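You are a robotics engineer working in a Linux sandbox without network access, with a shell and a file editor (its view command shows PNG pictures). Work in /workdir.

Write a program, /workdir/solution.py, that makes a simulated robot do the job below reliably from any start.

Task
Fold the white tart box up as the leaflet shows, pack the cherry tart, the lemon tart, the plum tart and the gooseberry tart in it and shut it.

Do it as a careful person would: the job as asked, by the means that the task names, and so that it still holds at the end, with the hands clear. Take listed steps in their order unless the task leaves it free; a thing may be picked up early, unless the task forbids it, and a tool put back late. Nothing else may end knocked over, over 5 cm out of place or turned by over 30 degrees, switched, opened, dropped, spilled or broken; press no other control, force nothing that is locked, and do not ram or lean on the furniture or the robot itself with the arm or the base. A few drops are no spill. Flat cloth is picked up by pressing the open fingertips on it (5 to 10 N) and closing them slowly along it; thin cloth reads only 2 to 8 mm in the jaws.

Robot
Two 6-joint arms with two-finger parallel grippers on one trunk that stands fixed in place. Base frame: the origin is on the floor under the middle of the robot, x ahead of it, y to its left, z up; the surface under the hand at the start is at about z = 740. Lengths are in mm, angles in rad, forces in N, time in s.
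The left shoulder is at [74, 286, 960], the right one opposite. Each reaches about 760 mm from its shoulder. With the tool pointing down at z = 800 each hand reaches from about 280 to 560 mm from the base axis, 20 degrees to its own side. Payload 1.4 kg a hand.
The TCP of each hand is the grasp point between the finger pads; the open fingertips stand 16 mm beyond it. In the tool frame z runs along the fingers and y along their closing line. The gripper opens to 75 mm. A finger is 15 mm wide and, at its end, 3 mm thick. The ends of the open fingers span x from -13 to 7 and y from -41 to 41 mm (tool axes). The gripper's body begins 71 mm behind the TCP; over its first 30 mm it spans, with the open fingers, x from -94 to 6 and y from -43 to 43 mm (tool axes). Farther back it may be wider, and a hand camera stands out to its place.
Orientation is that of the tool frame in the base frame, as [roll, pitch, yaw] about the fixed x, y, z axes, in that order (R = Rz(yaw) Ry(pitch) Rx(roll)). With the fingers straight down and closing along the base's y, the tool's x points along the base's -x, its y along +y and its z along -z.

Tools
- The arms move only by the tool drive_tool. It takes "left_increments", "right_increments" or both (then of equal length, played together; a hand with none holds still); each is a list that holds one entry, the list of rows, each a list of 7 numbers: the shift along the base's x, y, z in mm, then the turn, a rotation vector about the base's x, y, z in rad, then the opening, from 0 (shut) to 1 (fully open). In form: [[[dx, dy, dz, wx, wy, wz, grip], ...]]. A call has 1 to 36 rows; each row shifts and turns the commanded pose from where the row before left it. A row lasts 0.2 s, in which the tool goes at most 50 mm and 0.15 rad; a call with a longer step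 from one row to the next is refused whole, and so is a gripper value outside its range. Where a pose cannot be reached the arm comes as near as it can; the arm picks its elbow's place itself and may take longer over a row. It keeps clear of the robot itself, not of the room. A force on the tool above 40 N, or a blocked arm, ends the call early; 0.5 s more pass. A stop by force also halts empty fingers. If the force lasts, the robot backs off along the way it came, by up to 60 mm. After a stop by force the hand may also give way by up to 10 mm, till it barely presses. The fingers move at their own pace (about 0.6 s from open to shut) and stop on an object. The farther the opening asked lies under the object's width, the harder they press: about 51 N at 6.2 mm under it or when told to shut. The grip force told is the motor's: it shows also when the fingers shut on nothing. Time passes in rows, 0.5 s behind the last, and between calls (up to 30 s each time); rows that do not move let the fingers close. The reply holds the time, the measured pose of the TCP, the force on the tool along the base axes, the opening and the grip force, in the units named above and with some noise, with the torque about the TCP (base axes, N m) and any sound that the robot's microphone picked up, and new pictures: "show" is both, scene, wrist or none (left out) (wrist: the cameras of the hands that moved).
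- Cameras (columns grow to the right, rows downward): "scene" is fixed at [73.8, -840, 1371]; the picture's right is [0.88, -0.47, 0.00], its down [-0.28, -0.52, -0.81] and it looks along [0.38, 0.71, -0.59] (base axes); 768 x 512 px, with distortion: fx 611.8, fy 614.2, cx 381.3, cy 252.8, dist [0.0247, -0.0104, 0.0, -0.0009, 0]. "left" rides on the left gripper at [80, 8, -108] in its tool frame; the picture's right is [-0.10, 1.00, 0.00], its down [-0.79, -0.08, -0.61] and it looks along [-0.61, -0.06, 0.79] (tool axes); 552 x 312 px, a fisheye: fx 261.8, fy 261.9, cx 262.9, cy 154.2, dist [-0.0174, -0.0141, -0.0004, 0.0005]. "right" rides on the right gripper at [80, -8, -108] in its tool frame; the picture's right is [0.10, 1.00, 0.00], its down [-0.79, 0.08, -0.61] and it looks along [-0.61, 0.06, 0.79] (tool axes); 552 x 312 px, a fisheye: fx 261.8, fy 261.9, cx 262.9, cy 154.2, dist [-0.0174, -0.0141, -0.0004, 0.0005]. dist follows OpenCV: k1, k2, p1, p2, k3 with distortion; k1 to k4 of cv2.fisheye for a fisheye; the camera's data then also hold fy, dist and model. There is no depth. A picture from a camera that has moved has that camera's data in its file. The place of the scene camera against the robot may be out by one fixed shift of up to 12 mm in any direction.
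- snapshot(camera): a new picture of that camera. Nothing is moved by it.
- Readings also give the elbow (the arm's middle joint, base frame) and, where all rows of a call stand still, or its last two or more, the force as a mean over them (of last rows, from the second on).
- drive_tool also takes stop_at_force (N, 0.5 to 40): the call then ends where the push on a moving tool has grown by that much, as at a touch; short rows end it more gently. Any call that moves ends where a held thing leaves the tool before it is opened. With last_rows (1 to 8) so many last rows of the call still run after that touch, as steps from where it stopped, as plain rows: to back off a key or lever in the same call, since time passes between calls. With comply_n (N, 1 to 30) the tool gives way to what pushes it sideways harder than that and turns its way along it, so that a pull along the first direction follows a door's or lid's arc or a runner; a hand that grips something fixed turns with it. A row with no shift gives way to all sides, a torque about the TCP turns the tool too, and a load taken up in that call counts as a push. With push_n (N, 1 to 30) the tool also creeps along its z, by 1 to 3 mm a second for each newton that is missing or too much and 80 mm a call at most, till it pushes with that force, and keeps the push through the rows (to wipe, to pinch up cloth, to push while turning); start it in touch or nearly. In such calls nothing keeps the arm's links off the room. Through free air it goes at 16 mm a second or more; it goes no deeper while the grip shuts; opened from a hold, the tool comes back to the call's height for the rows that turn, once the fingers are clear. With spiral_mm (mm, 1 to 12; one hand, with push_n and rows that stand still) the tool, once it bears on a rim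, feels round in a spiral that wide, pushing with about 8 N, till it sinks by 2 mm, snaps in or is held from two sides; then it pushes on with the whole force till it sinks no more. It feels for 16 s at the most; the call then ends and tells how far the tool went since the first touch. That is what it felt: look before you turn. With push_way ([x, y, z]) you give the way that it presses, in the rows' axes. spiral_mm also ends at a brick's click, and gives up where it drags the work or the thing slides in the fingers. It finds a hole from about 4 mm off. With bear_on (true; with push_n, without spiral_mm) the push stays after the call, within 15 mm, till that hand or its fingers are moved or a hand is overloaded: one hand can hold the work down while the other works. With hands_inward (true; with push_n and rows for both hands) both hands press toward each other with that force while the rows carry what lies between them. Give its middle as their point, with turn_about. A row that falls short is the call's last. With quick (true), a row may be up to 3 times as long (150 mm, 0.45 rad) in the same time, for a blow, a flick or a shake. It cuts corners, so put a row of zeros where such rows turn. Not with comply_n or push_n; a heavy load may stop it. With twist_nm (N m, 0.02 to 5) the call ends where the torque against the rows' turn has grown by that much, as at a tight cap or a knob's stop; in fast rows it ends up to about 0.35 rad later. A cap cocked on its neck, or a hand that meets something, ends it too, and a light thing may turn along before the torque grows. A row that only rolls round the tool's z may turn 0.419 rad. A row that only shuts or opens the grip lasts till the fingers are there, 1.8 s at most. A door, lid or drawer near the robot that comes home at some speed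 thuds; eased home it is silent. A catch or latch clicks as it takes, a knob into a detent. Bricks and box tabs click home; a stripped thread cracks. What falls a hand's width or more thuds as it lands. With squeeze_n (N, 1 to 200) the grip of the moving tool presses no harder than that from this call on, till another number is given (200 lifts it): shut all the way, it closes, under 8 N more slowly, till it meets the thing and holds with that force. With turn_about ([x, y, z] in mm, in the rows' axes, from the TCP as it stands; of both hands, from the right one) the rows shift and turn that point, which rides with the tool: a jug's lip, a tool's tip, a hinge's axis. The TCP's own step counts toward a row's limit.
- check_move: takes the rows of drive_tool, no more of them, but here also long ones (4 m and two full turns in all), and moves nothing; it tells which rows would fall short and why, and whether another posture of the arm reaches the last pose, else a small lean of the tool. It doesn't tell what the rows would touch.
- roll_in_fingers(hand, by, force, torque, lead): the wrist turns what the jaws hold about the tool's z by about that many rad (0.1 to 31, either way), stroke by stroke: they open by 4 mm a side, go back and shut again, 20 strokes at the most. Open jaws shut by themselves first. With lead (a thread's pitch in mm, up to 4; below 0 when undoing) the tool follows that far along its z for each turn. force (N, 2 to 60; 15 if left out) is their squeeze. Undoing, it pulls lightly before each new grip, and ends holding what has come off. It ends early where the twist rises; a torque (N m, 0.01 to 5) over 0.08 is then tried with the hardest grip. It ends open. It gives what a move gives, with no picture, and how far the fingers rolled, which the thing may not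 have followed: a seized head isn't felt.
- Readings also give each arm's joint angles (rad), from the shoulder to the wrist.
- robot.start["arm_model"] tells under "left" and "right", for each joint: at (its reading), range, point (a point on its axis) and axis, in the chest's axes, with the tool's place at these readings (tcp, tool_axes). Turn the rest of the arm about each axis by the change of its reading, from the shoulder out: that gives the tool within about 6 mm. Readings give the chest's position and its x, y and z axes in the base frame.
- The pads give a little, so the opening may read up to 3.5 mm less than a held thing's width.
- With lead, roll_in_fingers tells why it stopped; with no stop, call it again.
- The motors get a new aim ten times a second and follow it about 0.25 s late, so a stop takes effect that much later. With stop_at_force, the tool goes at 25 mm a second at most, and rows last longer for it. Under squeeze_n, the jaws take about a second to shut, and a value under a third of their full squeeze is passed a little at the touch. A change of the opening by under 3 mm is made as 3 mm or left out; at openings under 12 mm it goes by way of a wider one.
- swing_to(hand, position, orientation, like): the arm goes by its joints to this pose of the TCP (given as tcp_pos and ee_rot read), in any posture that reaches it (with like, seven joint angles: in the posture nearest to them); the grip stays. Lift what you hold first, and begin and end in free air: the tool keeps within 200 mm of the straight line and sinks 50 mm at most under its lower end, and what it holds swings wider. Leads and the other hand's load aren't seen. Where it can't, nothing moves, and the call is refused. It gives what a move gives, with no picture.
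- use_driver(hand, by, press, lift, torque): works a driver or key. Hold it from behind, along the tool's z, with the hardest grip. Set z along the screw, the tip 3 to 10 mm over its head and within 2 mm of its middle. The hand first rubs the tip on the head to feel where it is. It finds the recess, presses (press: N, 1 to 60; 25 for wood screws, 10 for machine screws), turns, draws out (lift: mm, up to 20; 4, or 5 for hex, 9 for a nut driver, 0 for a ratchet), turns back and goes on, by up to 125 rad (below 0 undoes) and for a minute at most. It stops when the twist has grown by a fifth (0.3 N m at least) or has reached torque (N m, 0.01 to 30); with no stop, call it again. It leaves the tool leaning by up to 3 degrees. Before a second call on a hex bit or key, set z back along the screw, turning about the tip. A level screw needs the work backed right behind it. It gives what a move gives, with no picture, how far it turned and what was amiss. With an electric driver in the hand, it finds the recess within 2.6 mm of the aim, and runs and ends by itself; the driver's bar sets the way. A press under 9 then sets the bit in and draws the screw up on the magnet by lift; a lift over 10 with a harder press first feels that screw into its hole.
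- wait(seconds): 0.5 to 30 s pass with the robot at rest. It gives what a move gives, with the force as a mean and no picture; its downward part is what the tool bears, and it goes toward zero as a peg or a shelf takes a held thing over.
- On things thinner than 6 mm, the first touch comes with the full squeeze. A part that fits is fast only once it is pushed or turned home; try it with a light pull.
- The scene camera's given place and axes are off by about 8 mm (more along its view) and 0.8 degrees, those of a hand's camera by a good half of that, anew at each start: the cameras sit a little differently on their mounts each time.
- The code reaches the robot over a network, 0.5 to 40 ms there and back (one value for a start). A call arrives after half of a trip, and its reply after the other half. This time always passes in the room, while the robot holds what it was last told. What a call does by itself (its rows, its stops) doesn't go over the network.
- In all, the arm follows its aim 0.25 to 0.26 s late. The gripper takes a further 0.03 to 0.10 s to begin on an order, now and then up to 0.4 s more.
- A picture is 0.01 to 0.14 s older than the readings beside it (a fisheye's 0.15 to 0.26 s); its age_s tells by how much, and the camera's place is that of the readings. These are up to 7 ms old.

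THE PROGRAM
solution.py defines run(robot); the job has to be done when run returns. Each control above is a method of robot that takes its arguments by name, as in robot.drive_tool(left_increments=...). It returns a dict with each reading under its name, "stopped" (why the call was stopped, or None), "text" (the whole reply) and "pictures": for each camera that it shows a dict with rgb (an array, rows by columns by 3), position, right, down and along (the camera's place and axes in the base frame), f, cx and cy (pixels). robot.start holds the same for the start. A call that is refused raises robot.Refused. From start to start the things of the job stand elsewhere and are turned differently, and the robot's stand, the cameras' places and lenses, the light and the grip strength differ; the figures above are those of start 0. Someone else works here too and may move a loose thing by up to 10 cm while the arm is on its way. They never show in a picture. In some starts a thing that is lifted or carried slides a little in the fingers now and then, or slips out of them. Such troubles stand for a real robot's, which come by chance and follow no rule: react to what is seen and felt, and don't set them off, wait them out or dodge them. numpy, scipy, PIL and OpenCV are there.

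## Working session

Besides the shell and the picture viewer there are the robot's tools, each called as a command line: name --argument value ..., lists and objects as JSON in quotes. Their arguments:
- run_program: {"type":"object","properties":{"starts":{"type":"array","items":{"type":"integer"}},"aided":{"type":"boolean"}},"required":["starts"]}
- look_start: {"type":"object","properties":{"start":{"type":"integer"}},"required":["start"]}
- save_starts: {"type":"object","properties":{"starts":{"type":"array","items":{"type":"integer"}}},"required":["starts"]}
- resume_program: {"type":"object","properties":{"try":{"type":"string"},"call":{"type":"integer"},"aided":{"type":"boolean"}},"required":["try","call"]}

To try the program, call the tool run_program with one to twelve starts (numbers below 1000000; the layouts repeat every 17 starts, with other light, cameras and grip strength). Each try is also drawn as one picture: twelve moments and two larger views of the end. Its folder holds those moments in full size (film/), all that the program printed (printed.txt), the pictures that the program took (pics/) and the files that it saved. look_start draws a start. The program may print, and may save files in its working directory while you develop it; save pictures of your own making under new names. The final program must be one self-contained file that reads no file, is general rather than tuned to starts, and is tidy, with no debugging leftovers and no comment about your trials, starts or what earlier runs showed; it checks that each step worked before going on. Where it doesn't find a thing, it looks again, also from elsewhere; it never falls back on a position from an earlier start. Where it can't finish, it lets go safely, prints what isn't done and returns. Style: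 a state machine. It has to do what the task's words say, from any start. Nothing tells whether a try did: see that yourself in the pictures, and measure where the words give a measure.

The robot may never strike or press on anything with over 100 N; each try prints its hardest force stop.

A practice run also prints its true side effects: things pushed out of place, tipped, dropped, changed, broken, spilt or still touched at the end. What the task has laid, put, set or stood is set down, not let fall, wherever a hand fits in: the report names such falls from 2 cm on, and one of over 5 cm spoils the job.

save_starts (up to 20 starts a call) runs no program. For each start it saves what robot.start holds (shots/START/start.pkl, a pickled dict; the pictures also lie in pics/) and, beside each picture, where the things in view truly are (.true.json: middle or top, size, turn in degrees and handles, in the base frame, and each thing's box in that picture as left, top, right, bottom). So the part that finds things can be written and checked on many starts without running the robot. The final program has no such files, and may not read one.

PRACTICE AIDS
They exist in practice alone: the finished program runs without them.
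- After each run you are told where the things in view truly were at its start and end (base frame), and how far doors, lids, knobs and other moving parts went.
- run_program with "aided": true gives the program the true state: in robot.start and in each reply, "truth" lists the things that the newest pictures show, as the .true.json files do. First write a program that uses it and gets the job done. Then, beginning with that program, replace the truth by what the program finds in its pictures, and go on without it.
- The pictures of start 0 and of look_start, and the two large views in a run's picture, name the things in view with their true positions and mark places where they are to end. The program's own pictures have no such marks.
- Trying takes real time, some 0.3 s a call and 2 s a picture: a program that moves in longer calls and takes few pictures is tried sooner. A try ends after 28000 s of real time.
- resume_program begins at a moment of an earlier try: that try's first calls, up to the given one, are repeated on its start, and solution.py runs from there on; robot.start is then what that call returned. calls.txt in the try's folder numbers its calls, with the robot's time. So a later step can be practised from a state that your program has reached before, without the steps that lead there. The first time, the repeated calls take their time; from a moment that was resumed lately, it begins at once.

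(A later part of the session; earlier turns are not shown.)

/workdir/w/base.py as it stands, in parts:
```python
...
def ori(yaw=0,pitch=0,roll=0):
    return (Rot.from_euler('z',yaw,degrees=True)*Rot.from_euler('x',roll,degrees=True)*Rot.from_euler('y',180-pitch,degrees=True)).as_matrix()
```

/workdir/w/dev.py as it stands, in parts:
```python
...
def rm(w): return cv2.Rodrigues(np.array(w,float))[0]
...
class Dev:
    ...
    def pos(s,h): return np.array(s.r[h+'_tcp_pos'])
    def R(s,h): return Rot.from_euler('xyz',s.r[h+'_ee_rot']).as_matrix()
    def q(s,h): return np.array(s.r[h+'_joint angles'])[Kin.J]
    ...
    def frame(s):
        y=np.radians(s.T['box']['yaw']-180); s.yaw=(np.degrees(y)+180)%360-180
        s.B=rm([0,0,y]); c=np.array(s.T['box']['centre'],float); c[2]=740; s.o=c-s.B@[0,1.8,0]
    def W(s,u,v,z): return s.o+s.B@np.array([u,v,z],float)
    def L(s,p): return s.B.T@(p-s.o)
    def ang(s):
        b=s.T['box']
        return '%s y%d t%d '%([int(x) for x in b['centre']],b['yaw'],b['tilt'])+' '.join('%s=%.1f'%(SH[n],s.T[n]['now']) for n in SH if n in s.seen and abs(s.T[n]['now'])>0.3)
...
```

```bash
cd /workdir; ls; ls w runs; cat w/base.py; cat w/dev.py
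```

```text
pics
runs
shots
solution.py
start0
w
runs:
002_start16
003_start0
004_start0
005_start14
006_start14
007_start14
008_start14
009_start14
010_start14
011_start14
012_start14
013_start5
014_start5
015_start5
016_start10
017_start14
018_start14
019_start14
020_start14
021_start14
022_start14
023_start14
024_start14
025_start14
026_start14
027_start14
028_start14
029_start0
029_start5
030_start0
030_start5

w:
__pycache__
base.py
blank.png
coll.pkl
dev.py
dr.py
dry.py
f2.py
feas.py
fitc.py
fitc2.out
fitc2.py
geo.py
leaf.png
m.png
m1.png
m2.png
mont.py
ops.py
t1.py
import numpy as np, cv2, json, pickle
from scipy.spatial.transform import Rotation as Rot
def loadpic(path):
    d=json.load(open(path.replace('.png','.json')))
    for k in ('position','right','down','along','dist'): d[k]=np.array(d[k],float)
    d['rgb']=cv2.imread(path)[:,:,::-1].copy()
    return d
def proj(pic,P,R=None,t=None):
    if R is None: R=np.array([pic['right'],pic['down'],pic['along']]); t=pic['position']
    c=(np.asarray(P,float)-t)@R.T
    k=pic['dist']
    if pic['model']=='fisheye':
        r=np.hypot(c[...,0],c[...,1])+1e-12
        th=np.arctan2(r,c[...,2]); t2=th*th
        d=th*(1+t2*(k[0]+t2*(k[1]+t2*(k[2]+t2*k[3]))))/r
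        x,y=c[...,0]*d,c[...,1]*d
    else:
        a,b=c[...,0]/c[...,2],c[...,1]/c[...,2]; r2=a*a+b*b
        s=1+r2*(k[0]+r2*(k[1]+r2*k[4]))
        x=a*s+2*k[2]*a*b+k[3]*(r2+2*a*a); y=b*s+k[2]*(r2+2*b*b)+2*k[3]*a*b
    return np.stack([pic['f']*x+pic['cx'],pic['fy']*y+pic['cy']],-1)
def rodr(a,q):
    K=np.array([[0,-a[2],a[1]],[a[2],0,-a[0]],[-a[1],a[0],0]])
    return np.eye(3)+np.sin(q)*K+(1-np.cos(q))*K@K
class Kin:
    J=[0,1,3,4,5,6]
    def __init__(s,start,h):
        m=start['arm_model'][h]; o=np.array(start['chest position'])
        s.at=np.array(m['at'])[s.J]; s.lim=np.array(m['range'])[s.J]
        s.pt=np.array(m['point'])[s.J]+o; s.ax=np.array(m['axis'])[s.J]; s.ax/=np.linalg.norm(s.ax,axis=1)[:,None]
        s.tcp=np.array(m['tcp'])+o; s.R=Rot.from_matrix(np.array(m['tool_axes']).T).as_matrix()
    def fk(s,q):
        R=np.eye(3); t=np.zeros(3); P=[];A=[]
        for i in range(6):
            P.append(R@s.pt[i]+t); A.append(R@s.ax[i])
            Ri=rodr(s.ax[i],q[i]-s.at[i])
            t=t+R@(s.pt[i]-Ri@s.pt[i]); R=R@Ri
        return R@s.tcp+t,R@s.R,np.array(P),np.array(A)
    def ik(s,p,R,q=None,margin=0.03,it=40):
        q=np.array(s.at if q is None else q,float)
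        for _ in range(it):
            pp,RR,P,A=s.fk(q)
            e=np.r_[p-pp,200*cv2.Rodrigues(R@RR.T)[0].ravel()]
            if np.abs(e).max()<0.05: break
            Jm=np.vstack([np.cross(A,pp-P).T,200*A.T])
            dq=np.linalg.solve(Jm.T@Jm+25*np.eye(6),Jm.T@e)
            dq*=min(1,0.5/np.abs(dq).max())
            q=np.clip(q+dq,s.lim[:,0]+margin,s.lim[:,1]-margin)
        return q,np.linalg.norm(e)
def ori(yaw=0,pitch=0,roll=0):
    return (Rot.from_euler('z',yaw,degrees=True)*Rot.from_euler('x',roll,degrees=True)*Rot.from_euler('y',180-pitch,degrees=True)).as_matrix()
import sys; sys.path.insert(0,'/workdir/w')
from base import *
np.set_printoptions(suppress=True,precision=1,linewidth=200)
H=('left','right')
def rv(R): return cv2.Rodrigues(np.ascontiguousarray(R))[0].ravel() if np.trace(R)>0 else Rot.from_matrix(R).as_rotvec()
def rm(w): return cv2.Rodrigues(np.array(w,float))[0]
def RX(a): return rm([np.radians(a),0,0])
def RY(a): return rm([0,np.radians(a),0])
def RZ(a): return rm([0,0,np.radians(a)])
KJ=np.array([80,80,80,10,10,10.]); FR=np.array([4,13,12,6,6,5])*1e-3
TIP=np.array([0,0,16.])
SH={'right side':'RS','left side':'LS','right front ear':'RFE','left front ear':'LFE','right back ear':'RBE','left back ear':'LBE','front wall':'FW','wall top':'WT','inner wall':'IW','back wall':'BW','lid':'LID','right lid wing':'RW','left lid wing':'LW','lid flap':'FL'}
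class Dev:
    def __init__(s,robot,state=None):
        s.robot=robot; s.r=robot.start; s.T={}; s.n=0; s.log=[]
        st=robot.start if 'arm_model' in robot.start else pickle.load(open('/workdir/shots/0/start.pkl','rb'))
        s.K={h:Kin(st,h) for h in H}
        s.cmd={h:[s.pos(h),s.R(h)] for h in H}
        s.des={h:[s.pos(h),s.R(h),min(1,s.r[h+'_opening']/75),np.zeros(3)] for h in H}
        s.qd={h:s.q(h) for h in H}; s.fr={h:np.zeros(6) for h in H}; s.pt={h:TIP.copy() for h in H}
        if state:
            run,n=state; l=[x for x in pickle.load(open(f'/workdir/runs/{run}/log.pkl','rb')) if x['n']==n][-1]
            for k in ('cmd','des','qd','fr','pt','T','B','o','yaw','n'): setattr(s,k,l[k])
        s.upd(s.r)
    def pos(s,h): return np.array(s.r[h+'_tcp_pos'])
    def R(s,h): return Rot.from_euler('xyz',s.r[h+'_ee_rot']).as_matrix()
    def q(s,h): return np.array(s.r[h+'_joint angles'])[Kin.J]
    def tip(s,h): return s.pos(h)+s.R(h)@s.pt[h]
    def upd(s,r):
        s.r=r; s.seen=[]
        for t in r.get('truth') or []:
            n=t['name'].replace('white tart box','').strip() or 'box'; s.T[n]=t; s.seen.append(n)
    def frame(s):
        y=np.radians(s.T['box']['yaw']-180); s.yaw=(np.degrees(y)+180)%360-180
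        s.B=rm([0,0,y]); c=np.array(s.T['box']['centre'],float); c[2]=740; s.o=c-s.B@[0,1.8,0]
    def W(s,u,v,z): return s.o+s.B@np.array([u,v,z],float)
    def L(s,p): return s.B.T@(p-s.o)
    def ang(s):
        b=s.T['box']
        return '%s y%d t%d '%([int(x) for x in b['centre']],b['yaw'],b['tilt'])+' '.join('%s=%.1f'%(SH[n],s.T[n]['now']) for n in SH if n in s.seen and abs(s.T[n]['now'])>0.3)
    def jac(s,h,q):
        p,R,P,A=s.K[h].fk(q); return np.cross(A,p+R@s.pt[h]-P).T/1000
    def force(s,h):
        q=s.q(h); qc,_=s.K[h].ik(*s.cmd[h],q,margin=0); w=1/(KJ*FR)
        return -np.linalg.lstsq(s.jac(h,q).T*w[:,None],(qc-q-0.5*s.fr[h])*KJ*w,rcond=None)[0]
    def go(s,left=None,right=None,step=30,rot=0.12,show='none',log=True,comp=1.0,**k):
        """each hand: list of (point, R, grip, force to exert) way points"""
        W={h:w for h,w in (('left',left),('right',right)) if w is not None}
        W={h:(w if isinstance(w,list) else [w]) for h,w in W.items()}
        rows={h:[] for h in W}; Q={h:[] for h in W}; err=0
        for i in range(max(len(w) for w in W.values())):
            seg={};n=1
            for h,w in W.items():
                t,R,g,F,pt=(tuple(w[min(i,len(w)-1)])+(None,)*4)[:5]; p0,R0,g0,F0=s.des[h]
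                if pt is not None: s.pt[h]=np.array(pt,float)
                if R is None: R=R0
                if g is None: g=g0
                F=np.zeros(3) if F is None else np.array(F,float)
                t0=p0+R0@s.pt[h]; t=t0 if t is None else np.array(t,float)
                a=rv(R@R0.T); seg[h]=(t0,t,R0,a,g,F0,F)
                n=max(n,int(np.ceil(np.linalg.norm(t-t0)/step)),int(np.ceil(np.linalg.norm(a)/rot)),int(np.ceil(np.linalg.norm(F-F0)/2)))
            for h,(t0,t,R0,a,g,F0,F) in seg.items():
                for j in range(1,n+1):
                    R=rm(a*j/n)@R0; p=t0+(t-t0)*j/n-R@s.pt[h]; f=F0+(F-F0)*j/n
                    q,e=s.K[h].ik(p,R,s.qd[h])
                    s.fr[h]=np.clip(s.fr[h]+(q-s.qd[h])*8,-FR*comp,FR*comp)
                    s.qd[h]=q; s.des[h]=[p,R,g,f]
                    qc=q+s.fr[h]+s.jac(h,q).T@f/KJ; pc,Rc=s.K[h].fk(qc)[:2]; Q[h].append((q,qc)); err=max(err,e)
                    rows[h].append([float(x) for x in np.r_[pc-s.cmd[h][0],rv(Rc@s.cmd[h][1].T),g]]); s.cmd[h]=[pc,Rc]
        r=s.play(rows,Q,err,show,k)
        s.rec(list(W))
        if log:
            for h in W: s.show(h,show!='none' and h==list(W)[-1])
        return r
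    def play(s,rows,Q,err,show,k):
        W=rows
        if err>2: print('!! unreachable',err)
        N=len(next(iter(rows.values())))
        for a in range(0,N,36):
            big={h:[] for h in rows}; acc={h:[np.zeros(3),np.eye(3)] for h in rows}; m=min(36,N-a)
            for j in range(m):
                for h in rows: x=rows[h][a+j]; acc[h]=[acc[h][0]+x[:3],rm(x[3:6])@acc[h][1]]
                if j==m-1 or (max(np.linalg.norm(acc[h][0]) for h in rows)>15 and j<m-3):
                    for h in rows: big[h].append([float(x) for x in np.r_[acc[h][0],rv(acc[h][1]),rows[h][a+j][6]]]); acc[h]=[np.zeros(3),np.eye(3)]
            c=s.robot.check_move(**{h+'_increments':[big[h]] for h in rows})
            if 'short by' in c['text']: print('CHECK',c['text'][:400]); raise SystemExit
            s.n+=1
            r=s.robot.drive_tool(**{h+'_increments':[rows[h][a:a+36]] for h in rows},show=show if a+36>=N else 'none',**k); s.n+=1
            s.upd(r)
            ex=[l for l in r['text'].split('\n') if not l.startswith(('t:','left_','right_','chest','left joints','right joints','pictures','stops so far','stopped in'))]
            if ex or r['stopped']:
                print('   >>',r['stopped'],ex)
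                if r['stopped'] or 'out of reach' in r['text']:
                    for h in W: s.cmd[h]=[s.pos(h),s.R(h)]; s.des[h][:2]=s.cmd[h]; s.des[h][3]=np.zeros(3); s.qd[h]=s.q(h); s.fr[h]=np.zeros(6)
                    break
        return r
    def rec(s,moved):
        import copy
        s.log.append(copy.deepcopy(dict({k:getattr(s,k) for k in ('cmd','des','qd','fr','pt','T','B','o','yaw','n')},r={k:v for k,v in s.r.items() if k not in('pictures','text')},moved=moved)))
        s.save()
    def show(s,h,ang):
        print('#%d %s'%(s.n,h[0]),s.L(s.tip(h)),'e',s.B.T@(s.tip(h)-s.des[h][0]-s.des[h][1]@s.pt[h]),'F',s.B.T@s.force(h),s.ang() if ang else '')
    def save(s): pickle.dump(s.log,open('log.pkl','wb'))
    def touch(s,h,F=3):
        """lower until the reading stops following"""
        for i in range(20):
            t=s.des[h][0]+s.des[h][1]@s.pt[h]
            s.go(**{h:(t-[0,0,4],)},step=2,log=False)
            if s.tip(h)[2]-(t[2]-4)>F: break
        s.show(h,False); return s.tip(h)[2]-740
```

```bash
cd /workdir; cat w/ops.py; cat w/geo.py; cat w/dry.py; cat w/dr.py; cat solution.py
```

```text
from dev import *
UP=np.array([0,0,1.])
def other(h): return 'left' if h=='right' else 'right'
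def hold(d,h,p,R,F=15,g=0):
    d.pt[h]=np.array([7,0,16.]); p=np.array(p,float)
    d.go(**{h:[(d.W(*(p+[0,0,70])),d.B@R,g),(d.W(*(p+[0,0,12])),None,g)]},log=False)
    t=d.W(*(p+[0,0,3])); d.go(**{h:[(t,None,g,[0,0,-2]),(t,None,g,[0,0,-F])]},step=5); return t
def unhold(d,h,up=70):
    t=d.tip(h); d.go(**{h:[(t,),(t+[0,0,up],)]},log=False)
def fold(d,h,c,c2,o,L,R,ht,N=10,end=178,FH=15,A1=36,g2=0.4):
    W=lambda p:d.W(*p); B=d.B; c=np.array(c,float); c2=np.array(c2,float); o=np.array(o,float); k=other(h); sy=np.sign(o@R[:,1]); g=1
    d.pt[h]=np.array([7*np.sign(-R[2,0]) if abs(R[2,0])>0.05 else 0,37.5*g*sy,16]); R=B@R
    e=lambda a:o*np.cos(np.radians(a))+UP*np.sin(np.radians(a)); n=lambda a:e(a+90)
    d.go(**{h:[(W(c+o*(L+10)+UP*70),R,g),(W(c+o*(L+10)+UP*8),R,g)]},log=False)
    def both(wp,**kw):
        hw=[(ht,None,None,np.array([-0.6*w[3][0],-0.6*w[3][1],-FH]) if len(w)>3 else [0,0,-FH]) for w in wp]
        return d.go(**{k:hw,h:wp},log=False,**kw)
    p=c+o*L
    both([(W(p+o*10),R,g,[0,0,-2.5]),(W(p),R,g,B@(-3*o-2.5*UP)),(W(p),R,g,B@(-N*o-3*UP))],step=4); d.show(h,False)
    m=d.L(d.tip(h)); z=m[2]; off=o*((m-p)@o)+UP*z; c1=c+off
    both([(W(c1+L*e(a)),R,g,B@(-N*e(a)+min(3,a/4)*n(a))) for a in range(12,A1+1,12)],step=11,show='scene'); d.show(h,True)
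    t=d.tip(h); c1=c2+off
    both([(t,R,g),(W(c+off+o*(L+10)+UP*25),R,g)],step=15)
    g=g2; d.pt[h][1]=37.5*g*sy
    both([(W(c1+o*(L+10)+UP*70),R,1),(W(c1+o*(L+10)+UP*70),R,g),(W(c1+o*(L+10)+UP*55),R,g),(W(c1+o*(L+10)+UP*4),R,g)] if 0 else [(W(c1+o*(L+10)+UP*4),R,1)],show='scene',step=15); d.show(h,True)
    r=L-13; d.pt[h][1]=37.5*sy
    wp=[(W(c1+UP*4+o*(L+10)),R,1),(W(c1+UP*5+o*(L-3)),R,1,B@(-2*o))]
    for a in range(40,91,15):
        wp.append((W(c1+UP*(1.5+r*np.sin(np.radians(a))*a/90)+o*(L*np.cos(np.radians(a))+1.5)),R,1,B@(4*n(a))))
    both(wp,step=14,show='scene'); d.show(h,True)
    back=[]; d.pt[h][1]=37.5*g*sy; wp=[]
    for a in range(100,end,15):
        wp.append((W(c1+UP*1.5+r*e(a)-1.5*n(a)),R,g,B@(4*n(a))))
    wp.append((W(c1+UP*5-r*o),R,g,[0,0,-8]))
    both(wp,step=14,show='scene'); d.show(h,True)
    both([w[:3] for w in wp[::-1]]+[(W(c1+o*10+UP*45),R,g),(W(c1+o*10+UP*80),R,g)],step=20,show='scene'); d.show(h,True)

def bite_tools(d,h,c,o,R0):
    """pose(dd,roll,w,F): inner fingertip dd inside the crease, rolled, opening w"""
    c=np.array(c,float); o=np.array(o,float); sy=np.sign(o@R0[:,1]); ax=np.cross(o,UP)
    px=7*np.sign(-R0[2,0]) if abs(R0[2,0])>0.05 else 0
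    def pose(dd,roll,w,F,z=3,wa=None):
        R=d.B@rm(ax*np.radians(roll))@R0; wa=w if wa is None else wa
        return (d.W(*(c-o*dd+UP*z)),R,w/75,[0,0,-F],np.array([px,-sy*wa/2,16]))
    return pose
import sys; sys.path.insert(0,'/workdir/w')
from dev import *
ST=pickle.load(open('/workdir/shots/10/start.pkl','rb')); KK={h:Kin(ST,h) for h in H}
SP=np.array([(0,-3,0,10,7,1),(0,-3,0,10,7,-1),(0,-5,8,-20,10,1),(0,-5,-8,-20,10,-1),(0,-5,18,-46,12,1),(0,-5,-18,-46,12,-1),
(0,-87,-25,-65,10,-1),(0,-87,27,-62,8,1),(0,8,-32,-71,9,-1),(0,8,32,-71,9,1),(0,-68,48,-92,5,0),(0,-37,-51,-100,5,0),(0,-37,51,-100,5,0),(0,-97,24,-93,6,0),(0,-84,-42,-94,8,0),(0,-44,0,-90,25,0),
(0,-43,0,-158,33,0),(0,89,0,-121,12,0),(0,29,2,-135,7,0),(1,-84.7,14.5,-6.5,6.7,0),(1,-72.8,12.4,-43.4,25.1,0),(2,-1,0,-2,52,0),(2,1.6,-71,66,36.5,0),(3,-8,-12,-46,31,0),(3,-9,19,-167,23,0)],float)
def spheres(h,q,g):
    p,R,P,A=KK[h].fk(q)
    def mk(x,z): z=z/np.linalg.norm(z); x=x-z*(x@z); x/=np.linalg.norm(x); return np.array([x,np.cross(z,x),z]).T
    F=[(p,R),(P[5],mk(A[4],A[5])),(P[3],mk(A[3],A[4])),(P[3],mk(A[3],P[3]-P[2]))]
    c=SP[:,1:4].copy(); c[:,1]+=g*SP[:,5]*37.5
    return np.array([F[int(l)][0]+F[int(l)][1]@x for l,x in zip(SP[:,0],c)])
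def gap(a,b): return (np.linalg.norm(a[:,None]-b[None],axis=2)-SP[:,4,None]-SP[:,4]).min()
def plate(a,x=150,z=860,zl=840):
    return (np.hypot(np.maximum(a[:,0]-x,0),np.maximum(np.maximum(a[:,2]-z,zl-a[:,2]),0))-SP[:,4]).min()
def solve(h,p,R,q=None):
    if q is None: q=np.array(ST[h+'_joint angles'])[Kin.J]
    q,e=KK[h].ik(p,R,q,margin=0.05); return q,e
if __name__=='__main__':
    D=[d for d in pickle.load(open('/workdir/w/coll.pkl','rb')) if d['kind']=='body' and d['A'][4]<1]
    S=[spheres(d['h'],solve(d['h'],*d['A'][:2])[0],d['g']) for d in D]; y=np.array([d['w'] is not None for d in D])
    for x,z,zl in ((150,860,840),(150,860,700),(165,870,840),(165,870,700),(165,890,700),(180,880,700),(180,880,840)):
        v=np.array([plate(s,x,z,zl) for s in S]); print(x,z,zl,np.percentile(v[y],[2,10,50,90,98]),np.percentile(v[~y],[0,2,10]))
    print(KK['left'].lim,KK['left'].at)
from geo import *
import copy
class Fake:
    """stands in for the robot: readings equal the wanted poses; reports clearances of the commanded ones"""
    Refused=Exception
    def __init__(s,n=14): s.start=pickle.load(open(f'/workdir/shots/{n}/start.pkl','rb')); s.start['truth']=json.load(open(f'/workdir/shots/{n}/pics/000_scene.true.json'))['things']
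class Dry(Dev):
    worst=None; verbose=True
    def __init__(s,robot,state=None):
        Dev.__init__(s,robot,state); s.qc={h:s.K[h].ik(*s.cmd[h],s.qd[h])[0] for h in H}; s.w=[0,99,99,99,9]; s.last=None
    def pos(s,h): return s.des[h][0].copy() if hasattr(s,'des') else Dev.pos(s,h)
    def R(s,h): return s.des[h][1].copy() if hasattr(s,'des') else Dev.R(s,h)
    def play(s,rows,Q,err,show,k):
        w=[err,99,99,99,9]
        for i in range(len(next(iter(Q.values())))):
            for h in Q: s.qc[h]=Q[h][i][1]; s.qd[h]=Q[h][i][0]
            S={h:spheres(h,s.qc[h],s.des[h][2]) for h in H}; Sd={h:spheres(h,s.qd[h],s.des[h][2]) for h in H}
            w[1]=min(w[1],gap(*S.values())); w[2]=min(w[2],gap(*Sd.values())); w[3]=min(w[3],*[plate(S[h]) for h in Q])
            w[4]=min(w[4],*[np.minimum(s.qc[h]-s.K[h].lim[:,0],s.K[h].lim[:,1]-s.qc[h]).min() for h in Q])
        s.n+=2; s.w=[max(s.w[0],w[0])]+[min(a,b) for a,b in zip(s.w[1:],w[1:])]
        if s.verbose and (w[0]>1 or w[1]<8 or w[2]<8 or w[3]<12 or w[4]<0.02): print('#%d'%s.n,list(Q),'ik %.0f gapc %.0f gapa %.0f plate %.0f lim %.2f'%tuple(w),[s.L(s.tip(h)).round().tolist() for h in H])
        return s.r
    def rec(s,m): pass
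    def show(s,h,a): pass
from dry import *
sys.path.insert(0,'/workdir'); import solution
solution.run(Fake(int(sys.argv[1]) if len(sys.argv)>1 else 14),Dry); print('dry done')
import sys; sys.path.insert(0,'/workdir/w')
from geo import *
def run(robot):
    d=Dev(robot); d.frame(); rng=np.random.default_rng(int(abs(d.pos('left')[0]))); out=[]; pics=[]
    for i in range(16):
        T={}
        for h,s in (('left',1),('right',-1)):
            while True:
                t=np.array([rng.uniform(290,470),s*rng.uniform(130,280),rng.uniform(800,900)]); R=ori(-s*rng.uniform(-10,80),rng.uniform(0,35),rng.uniform(-20,20))
                q,e=d.K[h].ik(t-R@TIP,R,d.qd[h],margin=0.15)
                if e<0.1 and (h=='left' or gap(spheres(h,q,1),sl)>50): break
            T[h]=(t,R); sl=spheres(h,q,1)
        for j in range(4):
            q0={h:d.q(h) for h in H}
            d.go(**{h:(T[h][0]+rng.normal(size=3)*6*(j>0),rm(rng.normal(size=3)*0.03*(j>0))@T[h][1]) for h in H},comp=0,log=False,step=30 if j==0 else 8,show='wrist' if j==3 else 'none')
            if j==3: pics.append({h:{k:v for k,v in d.r['pictures'][h].items()} for h in H}|dict(r={k:v for k,v in d.r.items() if k!='pictures'}))
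            for h in H: out.append(dict(h=h,q0=q0[h],q=d.q(h),qc=d.qd[h].copy(),F=d.r[h+'_force'],M=d.r[h+'_torque'],j=j,p=d.pos(h),R=d.R(h)))
    pickle.dump(out,open('fr.pkl','wb')); pickle.dump(pics,open('pics.pkl','wb'))
```

View /workdir/start0/pics/000_scene.png

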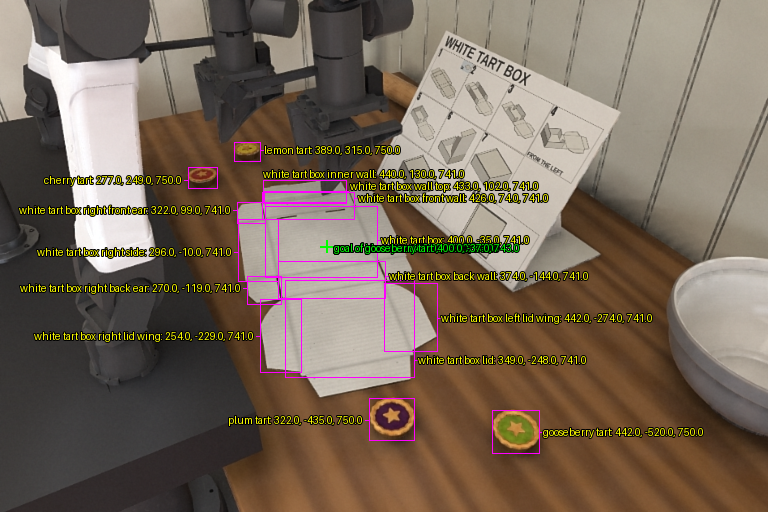

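View /workdir/w/leaf.png

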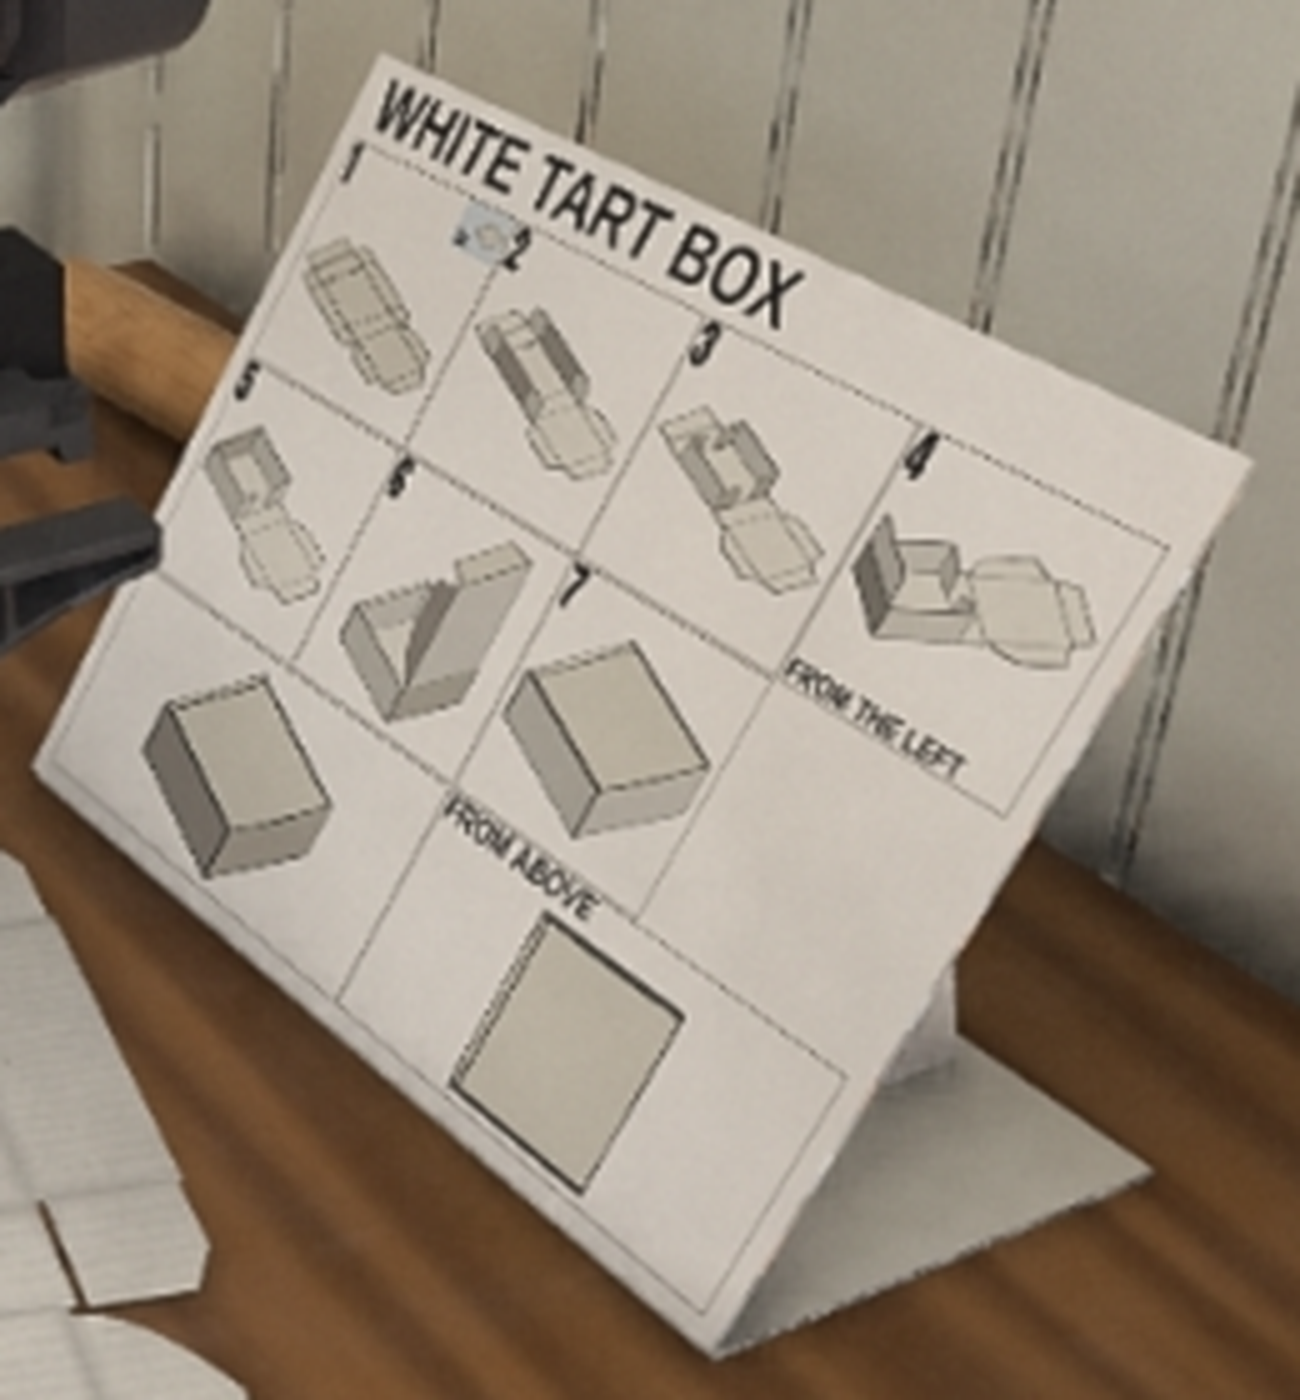

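View /workdir/w/blank.png

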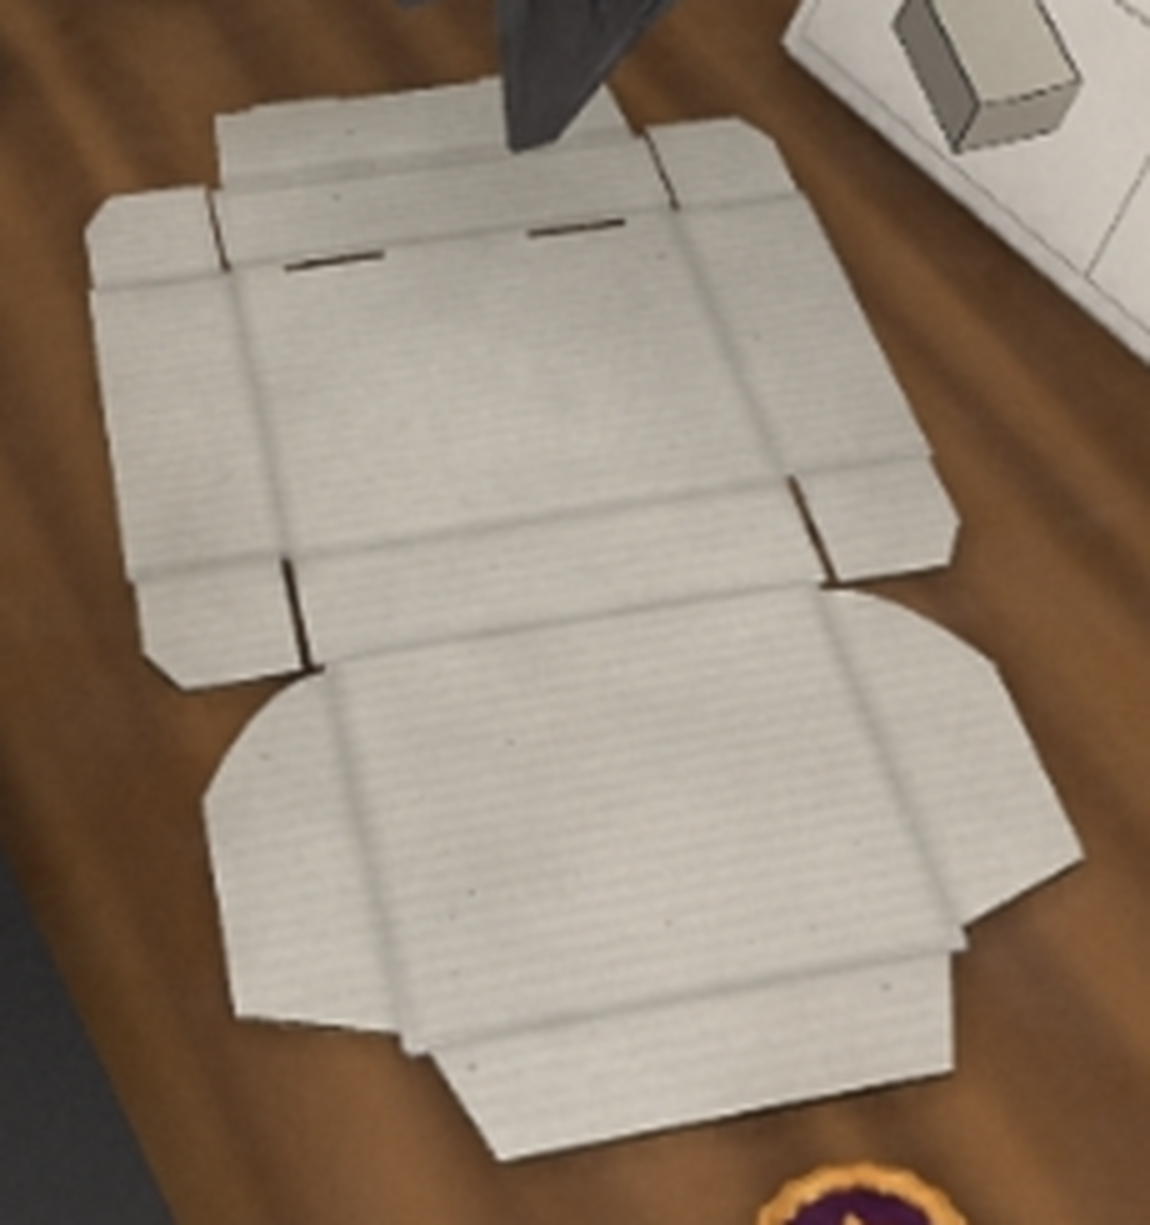

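```bash
cd /workdir/w; cat > fr.py <<'E'
from geo import *
D=[];
for s in (0,5):
    d=pickle.load(open(f'/workdir/runs/030_start{s}/fr.pkl','rb'))
    for x in d: x['s']=s
    D+=d
np.set_printoptions(precision=1)
for s in (0,5):
  for h in H:
    X=[x for x in D if x['s']==s and x['h']==h]
    e=np.array([x['qc']-x['q'] for x in X])*1e3; mv=np.array([x['q']-x['q0'] for x in X])*1e3
    print(s,h)
    for j in range(6):
        p=mv[:,j]>3; n=mv[:,j]<-3; z=~p&~n
        print('  j',j,'pos %.1f±%.1f (%d)  neg %.1f±%.1f (%d)  still %.1f±%.1f (%d)'%(e[p,j].mean(),e[p,j].std(),p.sum(),e[n,j].mean(),e[n,j].std(),n.sum(),e[z,j].mean(),e[z,j].std(),z.sum()))
E
python fr.py
```

```text
0 left
  j 0 pos 2.3±2.6 (23)  neg -6.9±2.7 (35)  still -3.9±3.7 (6)
  j 1 pos 15.5±3.0 (22)  neg -8.3±4.6 (27)  still 2.8±10.6 (15)
  j 2 pos 5.7±5.6 (31)  neg -15.0±4.1 (23)  still -2.2±7.4 (10)
  j 3 pos 8.0±6.1 (26)  neg -7.9±5.2 (33)  still 2.0±1.7 (5)
  j 4 pos 3.7±3.5 (26)  neg -10.1±3.6 (30)  still -6.0±4.9 (8)
  j 5 pos 2.7±2.7 (34)  neg -9.4±3.1 (29)  still -1.5±0.0 (1)
0 right
  j 0 pos 6.3±1.7 (28)  neg -3.7±1.8 (31)  still 1.4±2.0 (5)
  j 1 pos 11.5±3.3 (24)  neg -8.4±9.2 (25)  still 1.0±7.2 (15)
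  j 2 pos 4.8±7.9 (27)  neg -9.6±3.5 (28)  still -3.3±7.6 (9)
  j 3 pos 5.5±3.6 (32)  neg -5.6±5.9 (28)  still -4.6±3.9 (4)
  j 4 pos 8.8±3.6 (23)  neg -5.9±1.9 (29)  still 0.8±4.6 (12)
  j 5 pos 9.8±3.2 (31)  neg -3.8±2.8 (28)  still 0.8±1.6 (5)
5 left
  j 0 pos 5.2±3.2 (28)  neg -4.9±3.8 (26)  still 0.7±2.8 (10)
  j 1 pos 9.2±3.7 (30)  neg -14.4±3.8 (24)  still -1.6±8.6 (10)
  j 2 pos 6.6±6.5 (32)  neg -11.6±4.5 (28)  still 2.8±5.9 (4)
  j 3 pos 8.6±4.5 (29)  neg -6.6±5.8 (29)  still 1.5±6.2 (6)
  j 4 pos 8.2±3.6 (30)  neg -4.9±3.8 (27)  still -2.9±3.6 (7)
  j 5 pos 8.3±3.2 (36)  neg -5.4±3.5 (22)  still 2.9±2.5 (6)
5 right
  j 0 pos 4.5±2.4 (32)  neg -5.8±2.2 (26)  still -1.1±2.8 (6)
  j 1 pos 11.7±2.7 (28)  neg -8.9±4.8 (29)  still 0.3±7.4 (7)
  j 2 pos 9.0±5.6 (27)  neg -9.5±3.5 (30)  still 0.0±7.1 (7)
  j 3 pos 3.3±4.0 (31)  neg -9.4±8.1 (32)  still -9.9±0.0 (1)
  j 4 pos 5.0±2.8 (32)  neg -7.6±2.9 (27)  still -4.2±3.7 (5)
  j 5 pos 9.5±4.5 (32)  neg -4.8±2.7 (26)  still -0.9±3.1 (6)
```

```bash
cd /workdir; python - <<'E'
s=open('w/dev.py').read()
s=s.replace("FR=np.array([4,13,12,6,6,5])*1e-3","FR=np.array([4.5,11,9,7,6.5,6.5])*1e-3")
s=s.replace("    def touch(s,h,F=3):","""    def anchor(s,h):
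        s.des[h][0]=s.pos(h); s.des[h][1]=s.R(h); s.qd[h]=s.q(h); s.fr[h]=np.zeros(6)
    def touch(s,h,F=3):""")
open('w/dev.py','w').write(s)
E
cat > w/ops2.py <<'E'
from geo import *
UP=np.array([0,0,1.])
def other(h): return 'left' if h=='right' else 'right'
class Bite:
    def __init__(s,d,h,c,o,R0):
        s.d=d; s.h=h; s.c=np.array(c,float); s.o=np.array(o,float); s.R0=R0
        s.sy=np.sign(s.o@R0[:,1]); s.ax=d.B@np.cross(s.o,UP); s.px=7 if R0[2,0]<-0.05 else -8 if R0[2,0]>0.05 else 0
    def pt(s,w,share=1.0): return np.array([s.px,-s.sy*(w/2+1.5)*(2*share-1),16])
    def inner(s):
        d=s.d; return d.pos(s.h)+d.R(s.h)@s.pt(d.r[s.h+'_opening'])
    def roll(s): return np.degrees(np.arcsin(s.d.R(s.h)[2,1]*s.sy))
    def say(s,t,ang=False):
        d=s.d; r=d.r; h=s.h; p=d.L(s.inner())-s.c
        print('#%d %-7s d %.1f z %.1f roll %.1f w %.1f g %.1f'%(d.n,t,-p@s.o,p[2],s.roll(),r[h+'_opening'],r[h+'_grip_force']),'F',d.B.T@r[h+'_force'],'M %.2f'%(np.array(r[h+'_torque'])@s.ax),d.ang() if ang else '')
    def go(s,wp,t=None,ang=False,**k):
        s.d.go(**{s.h:wp},log=False,show='scene' if ang else 'none',**k)
        if t: s.say(t,ang)
    def land(s,dd,w=75,roll=-2,F=10,share=0.5,z0=45):
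        d=s.d; R=d.B@rm(np.cross(s.o,UP)*np.radians(roll))@s.R0; p=lambda z:d.W(*(s.c-s.o*(dd+1.5)+UP*z))
        s.go([(p(z0),R,w/75,None,s.pt(w)),(p(14),)])
        s.go([(p(-2),)],'touch',step=6)
        for f in (F/2,F): s.press(f,share)
    def press(s,F,share,t='press',**k):
        d=s.d; d.anchor(s.h); s.go([(None,None,None,[0,0,-F],s.pt(d.r[s.h+'_opening'],share))],t,**k)
    def path(s,steps,F,t,ang=True,**k):
        """steps: (roll change, opening asked, opening expected)"""
        d=s.d; I,R=s.I,s.R
        s.go([(I,rm(s.ax*np.radians(a))@R,w/75,[0,0,-F],s.pt(wa)) for a,w,wa in steps],t,ang,**k)
    def mark(s): s.I=s.inner(); s.R=s.d.R(s.h)
E
cat > solution.py <<'E'
import sys; sys.path.insert(0,'/workdir/w')
from ops2 import *
def run(robot,Dev=Dev):
    d=Dev(robot); d.frame()
    d.go(right=(d.W(0,-330,220),d.B@ori(20,10)),log=False)
    b=Bite(d,'left',[-81.5,0,0],[-1,0,0],ori(-90,15))
    b.land(19,F=14)
    b.press(24,0.6); b.press(25,0.82,ang=True)
    b.mark(); w=70
    b.go([(b.I,None,66/75,[0,0,-25],b.pt(w))] if 0 else [(None,None,66/75,[0,0,-25])]*3,'close',True,squeeze_n=10)
    b.press(25,0.82); b.mark(); w=d.r['left_opening']
    for a in (3,8,15,24,34):
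        th=np.radians(a*1.35); wa=np.sqrt(51.5**2+(w-51.5)**2+2*51.5*(w-51.5)*np.cos(th))
        b.path([(a,w-9,wa)],23,'roll%d'%a,rot=0.04)
    b.path([(34,75,75)],10,'open')
    b.path([(10,75,75)],0,'back')
    b.go([(b.I+UP*70,)],'up',True)
E
python w/dr.py 14 | tail -20
```

```text
#6 touch   d 20.5 z -2.0 roll -2.0 w 74.9 g 0.1 F [-0.9 -0.2 -0.2] M 0.00 
#8 press   d 20.5 z -2.0 roll -2.0 w 74.9 g 0.1 F [-0.9 -0.2 -0.2] M 0.00 
#10 press   d 20.5 z -2.0 roll -2.0 w 74.9 g 0.1 F [-0.9 -0.2 -0.2] M 0.00 
#12 press   d 20.5 z -2.0 roll -2.0 w 74.9 g 0.1 F [-0.9 -0.2 -0.2] M 0.00 
#14 press   d 20.5 z -2.0 roll -2.0 w 74.9 g 0.1 F [-0.9 -0.2 -0.2] M 0.00 [415, 49, 741] y170 t0 
#16 close   d 20.5 z -2.0 roll -2.0 w 74.9 g 0.1 F [-0.9 -0.2 -0.2] M 0.00 [415, 49, 741] y170 t0 
#18 press   d 20.5 z -2.0 roll -2.0 w 74.9 g 0.1 F [-0.9 -0.2 -0.2] M 0.00 
#20 roll3   d 20.5 z -2.0 roll 1.0 w 74.9 g 0.1 F [-0.9 -0.2 -0.2] M 0.00 [415, 49, 741] y170 t0 
#22 roll8   d 20.6 z -2.0 roll 6.0 w 74.9 g 0.1 F [-0.9 -0.2 -0.2] M 0.00 [415, 49, 741] y170 t0 
#24 roll15  d 20.9 z -2.1 roll 13.0 w 74.9 g 0.1 F [-0.9 -0.2 -0.2] M 0.00 [415, 49, 741] y170 t0 
#26 roll24  d 21.6 z -2.5 roll 22.0 w 74.9 g 0.1 F [-0.9 -0.2 -0.2] M 0.00 [415, 49, 741] y170 t0 
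#28 roll34  d 22.6 z -3.3 roll 32.0 w 74.9 g 0.1 F [-0.9 -0.2 -0.2] M 0.00 [415, 49, 741] y170 t0 
#30 open    d 20.4 z -2.0 roll 32.0 w 74.9 g 0.1 F [-0.9 -0.2 -0.2] M 0.00 [415, 49, 741] y170 t0 
#32 back    d 20.4 z -2.0 roll 8.0 w 74.9 g 0.1 F [-0.9 -0.2 -0.2] M 0.00 [415, 49, 741] y170 t0 
#34 up      d 20.4 z 68.0 roll 8.0 w 74.9 g 0.1 F [-0.9 -0.2 -0.2] M 0.00 [415, 49, 741] y170 t0 
dry done
```

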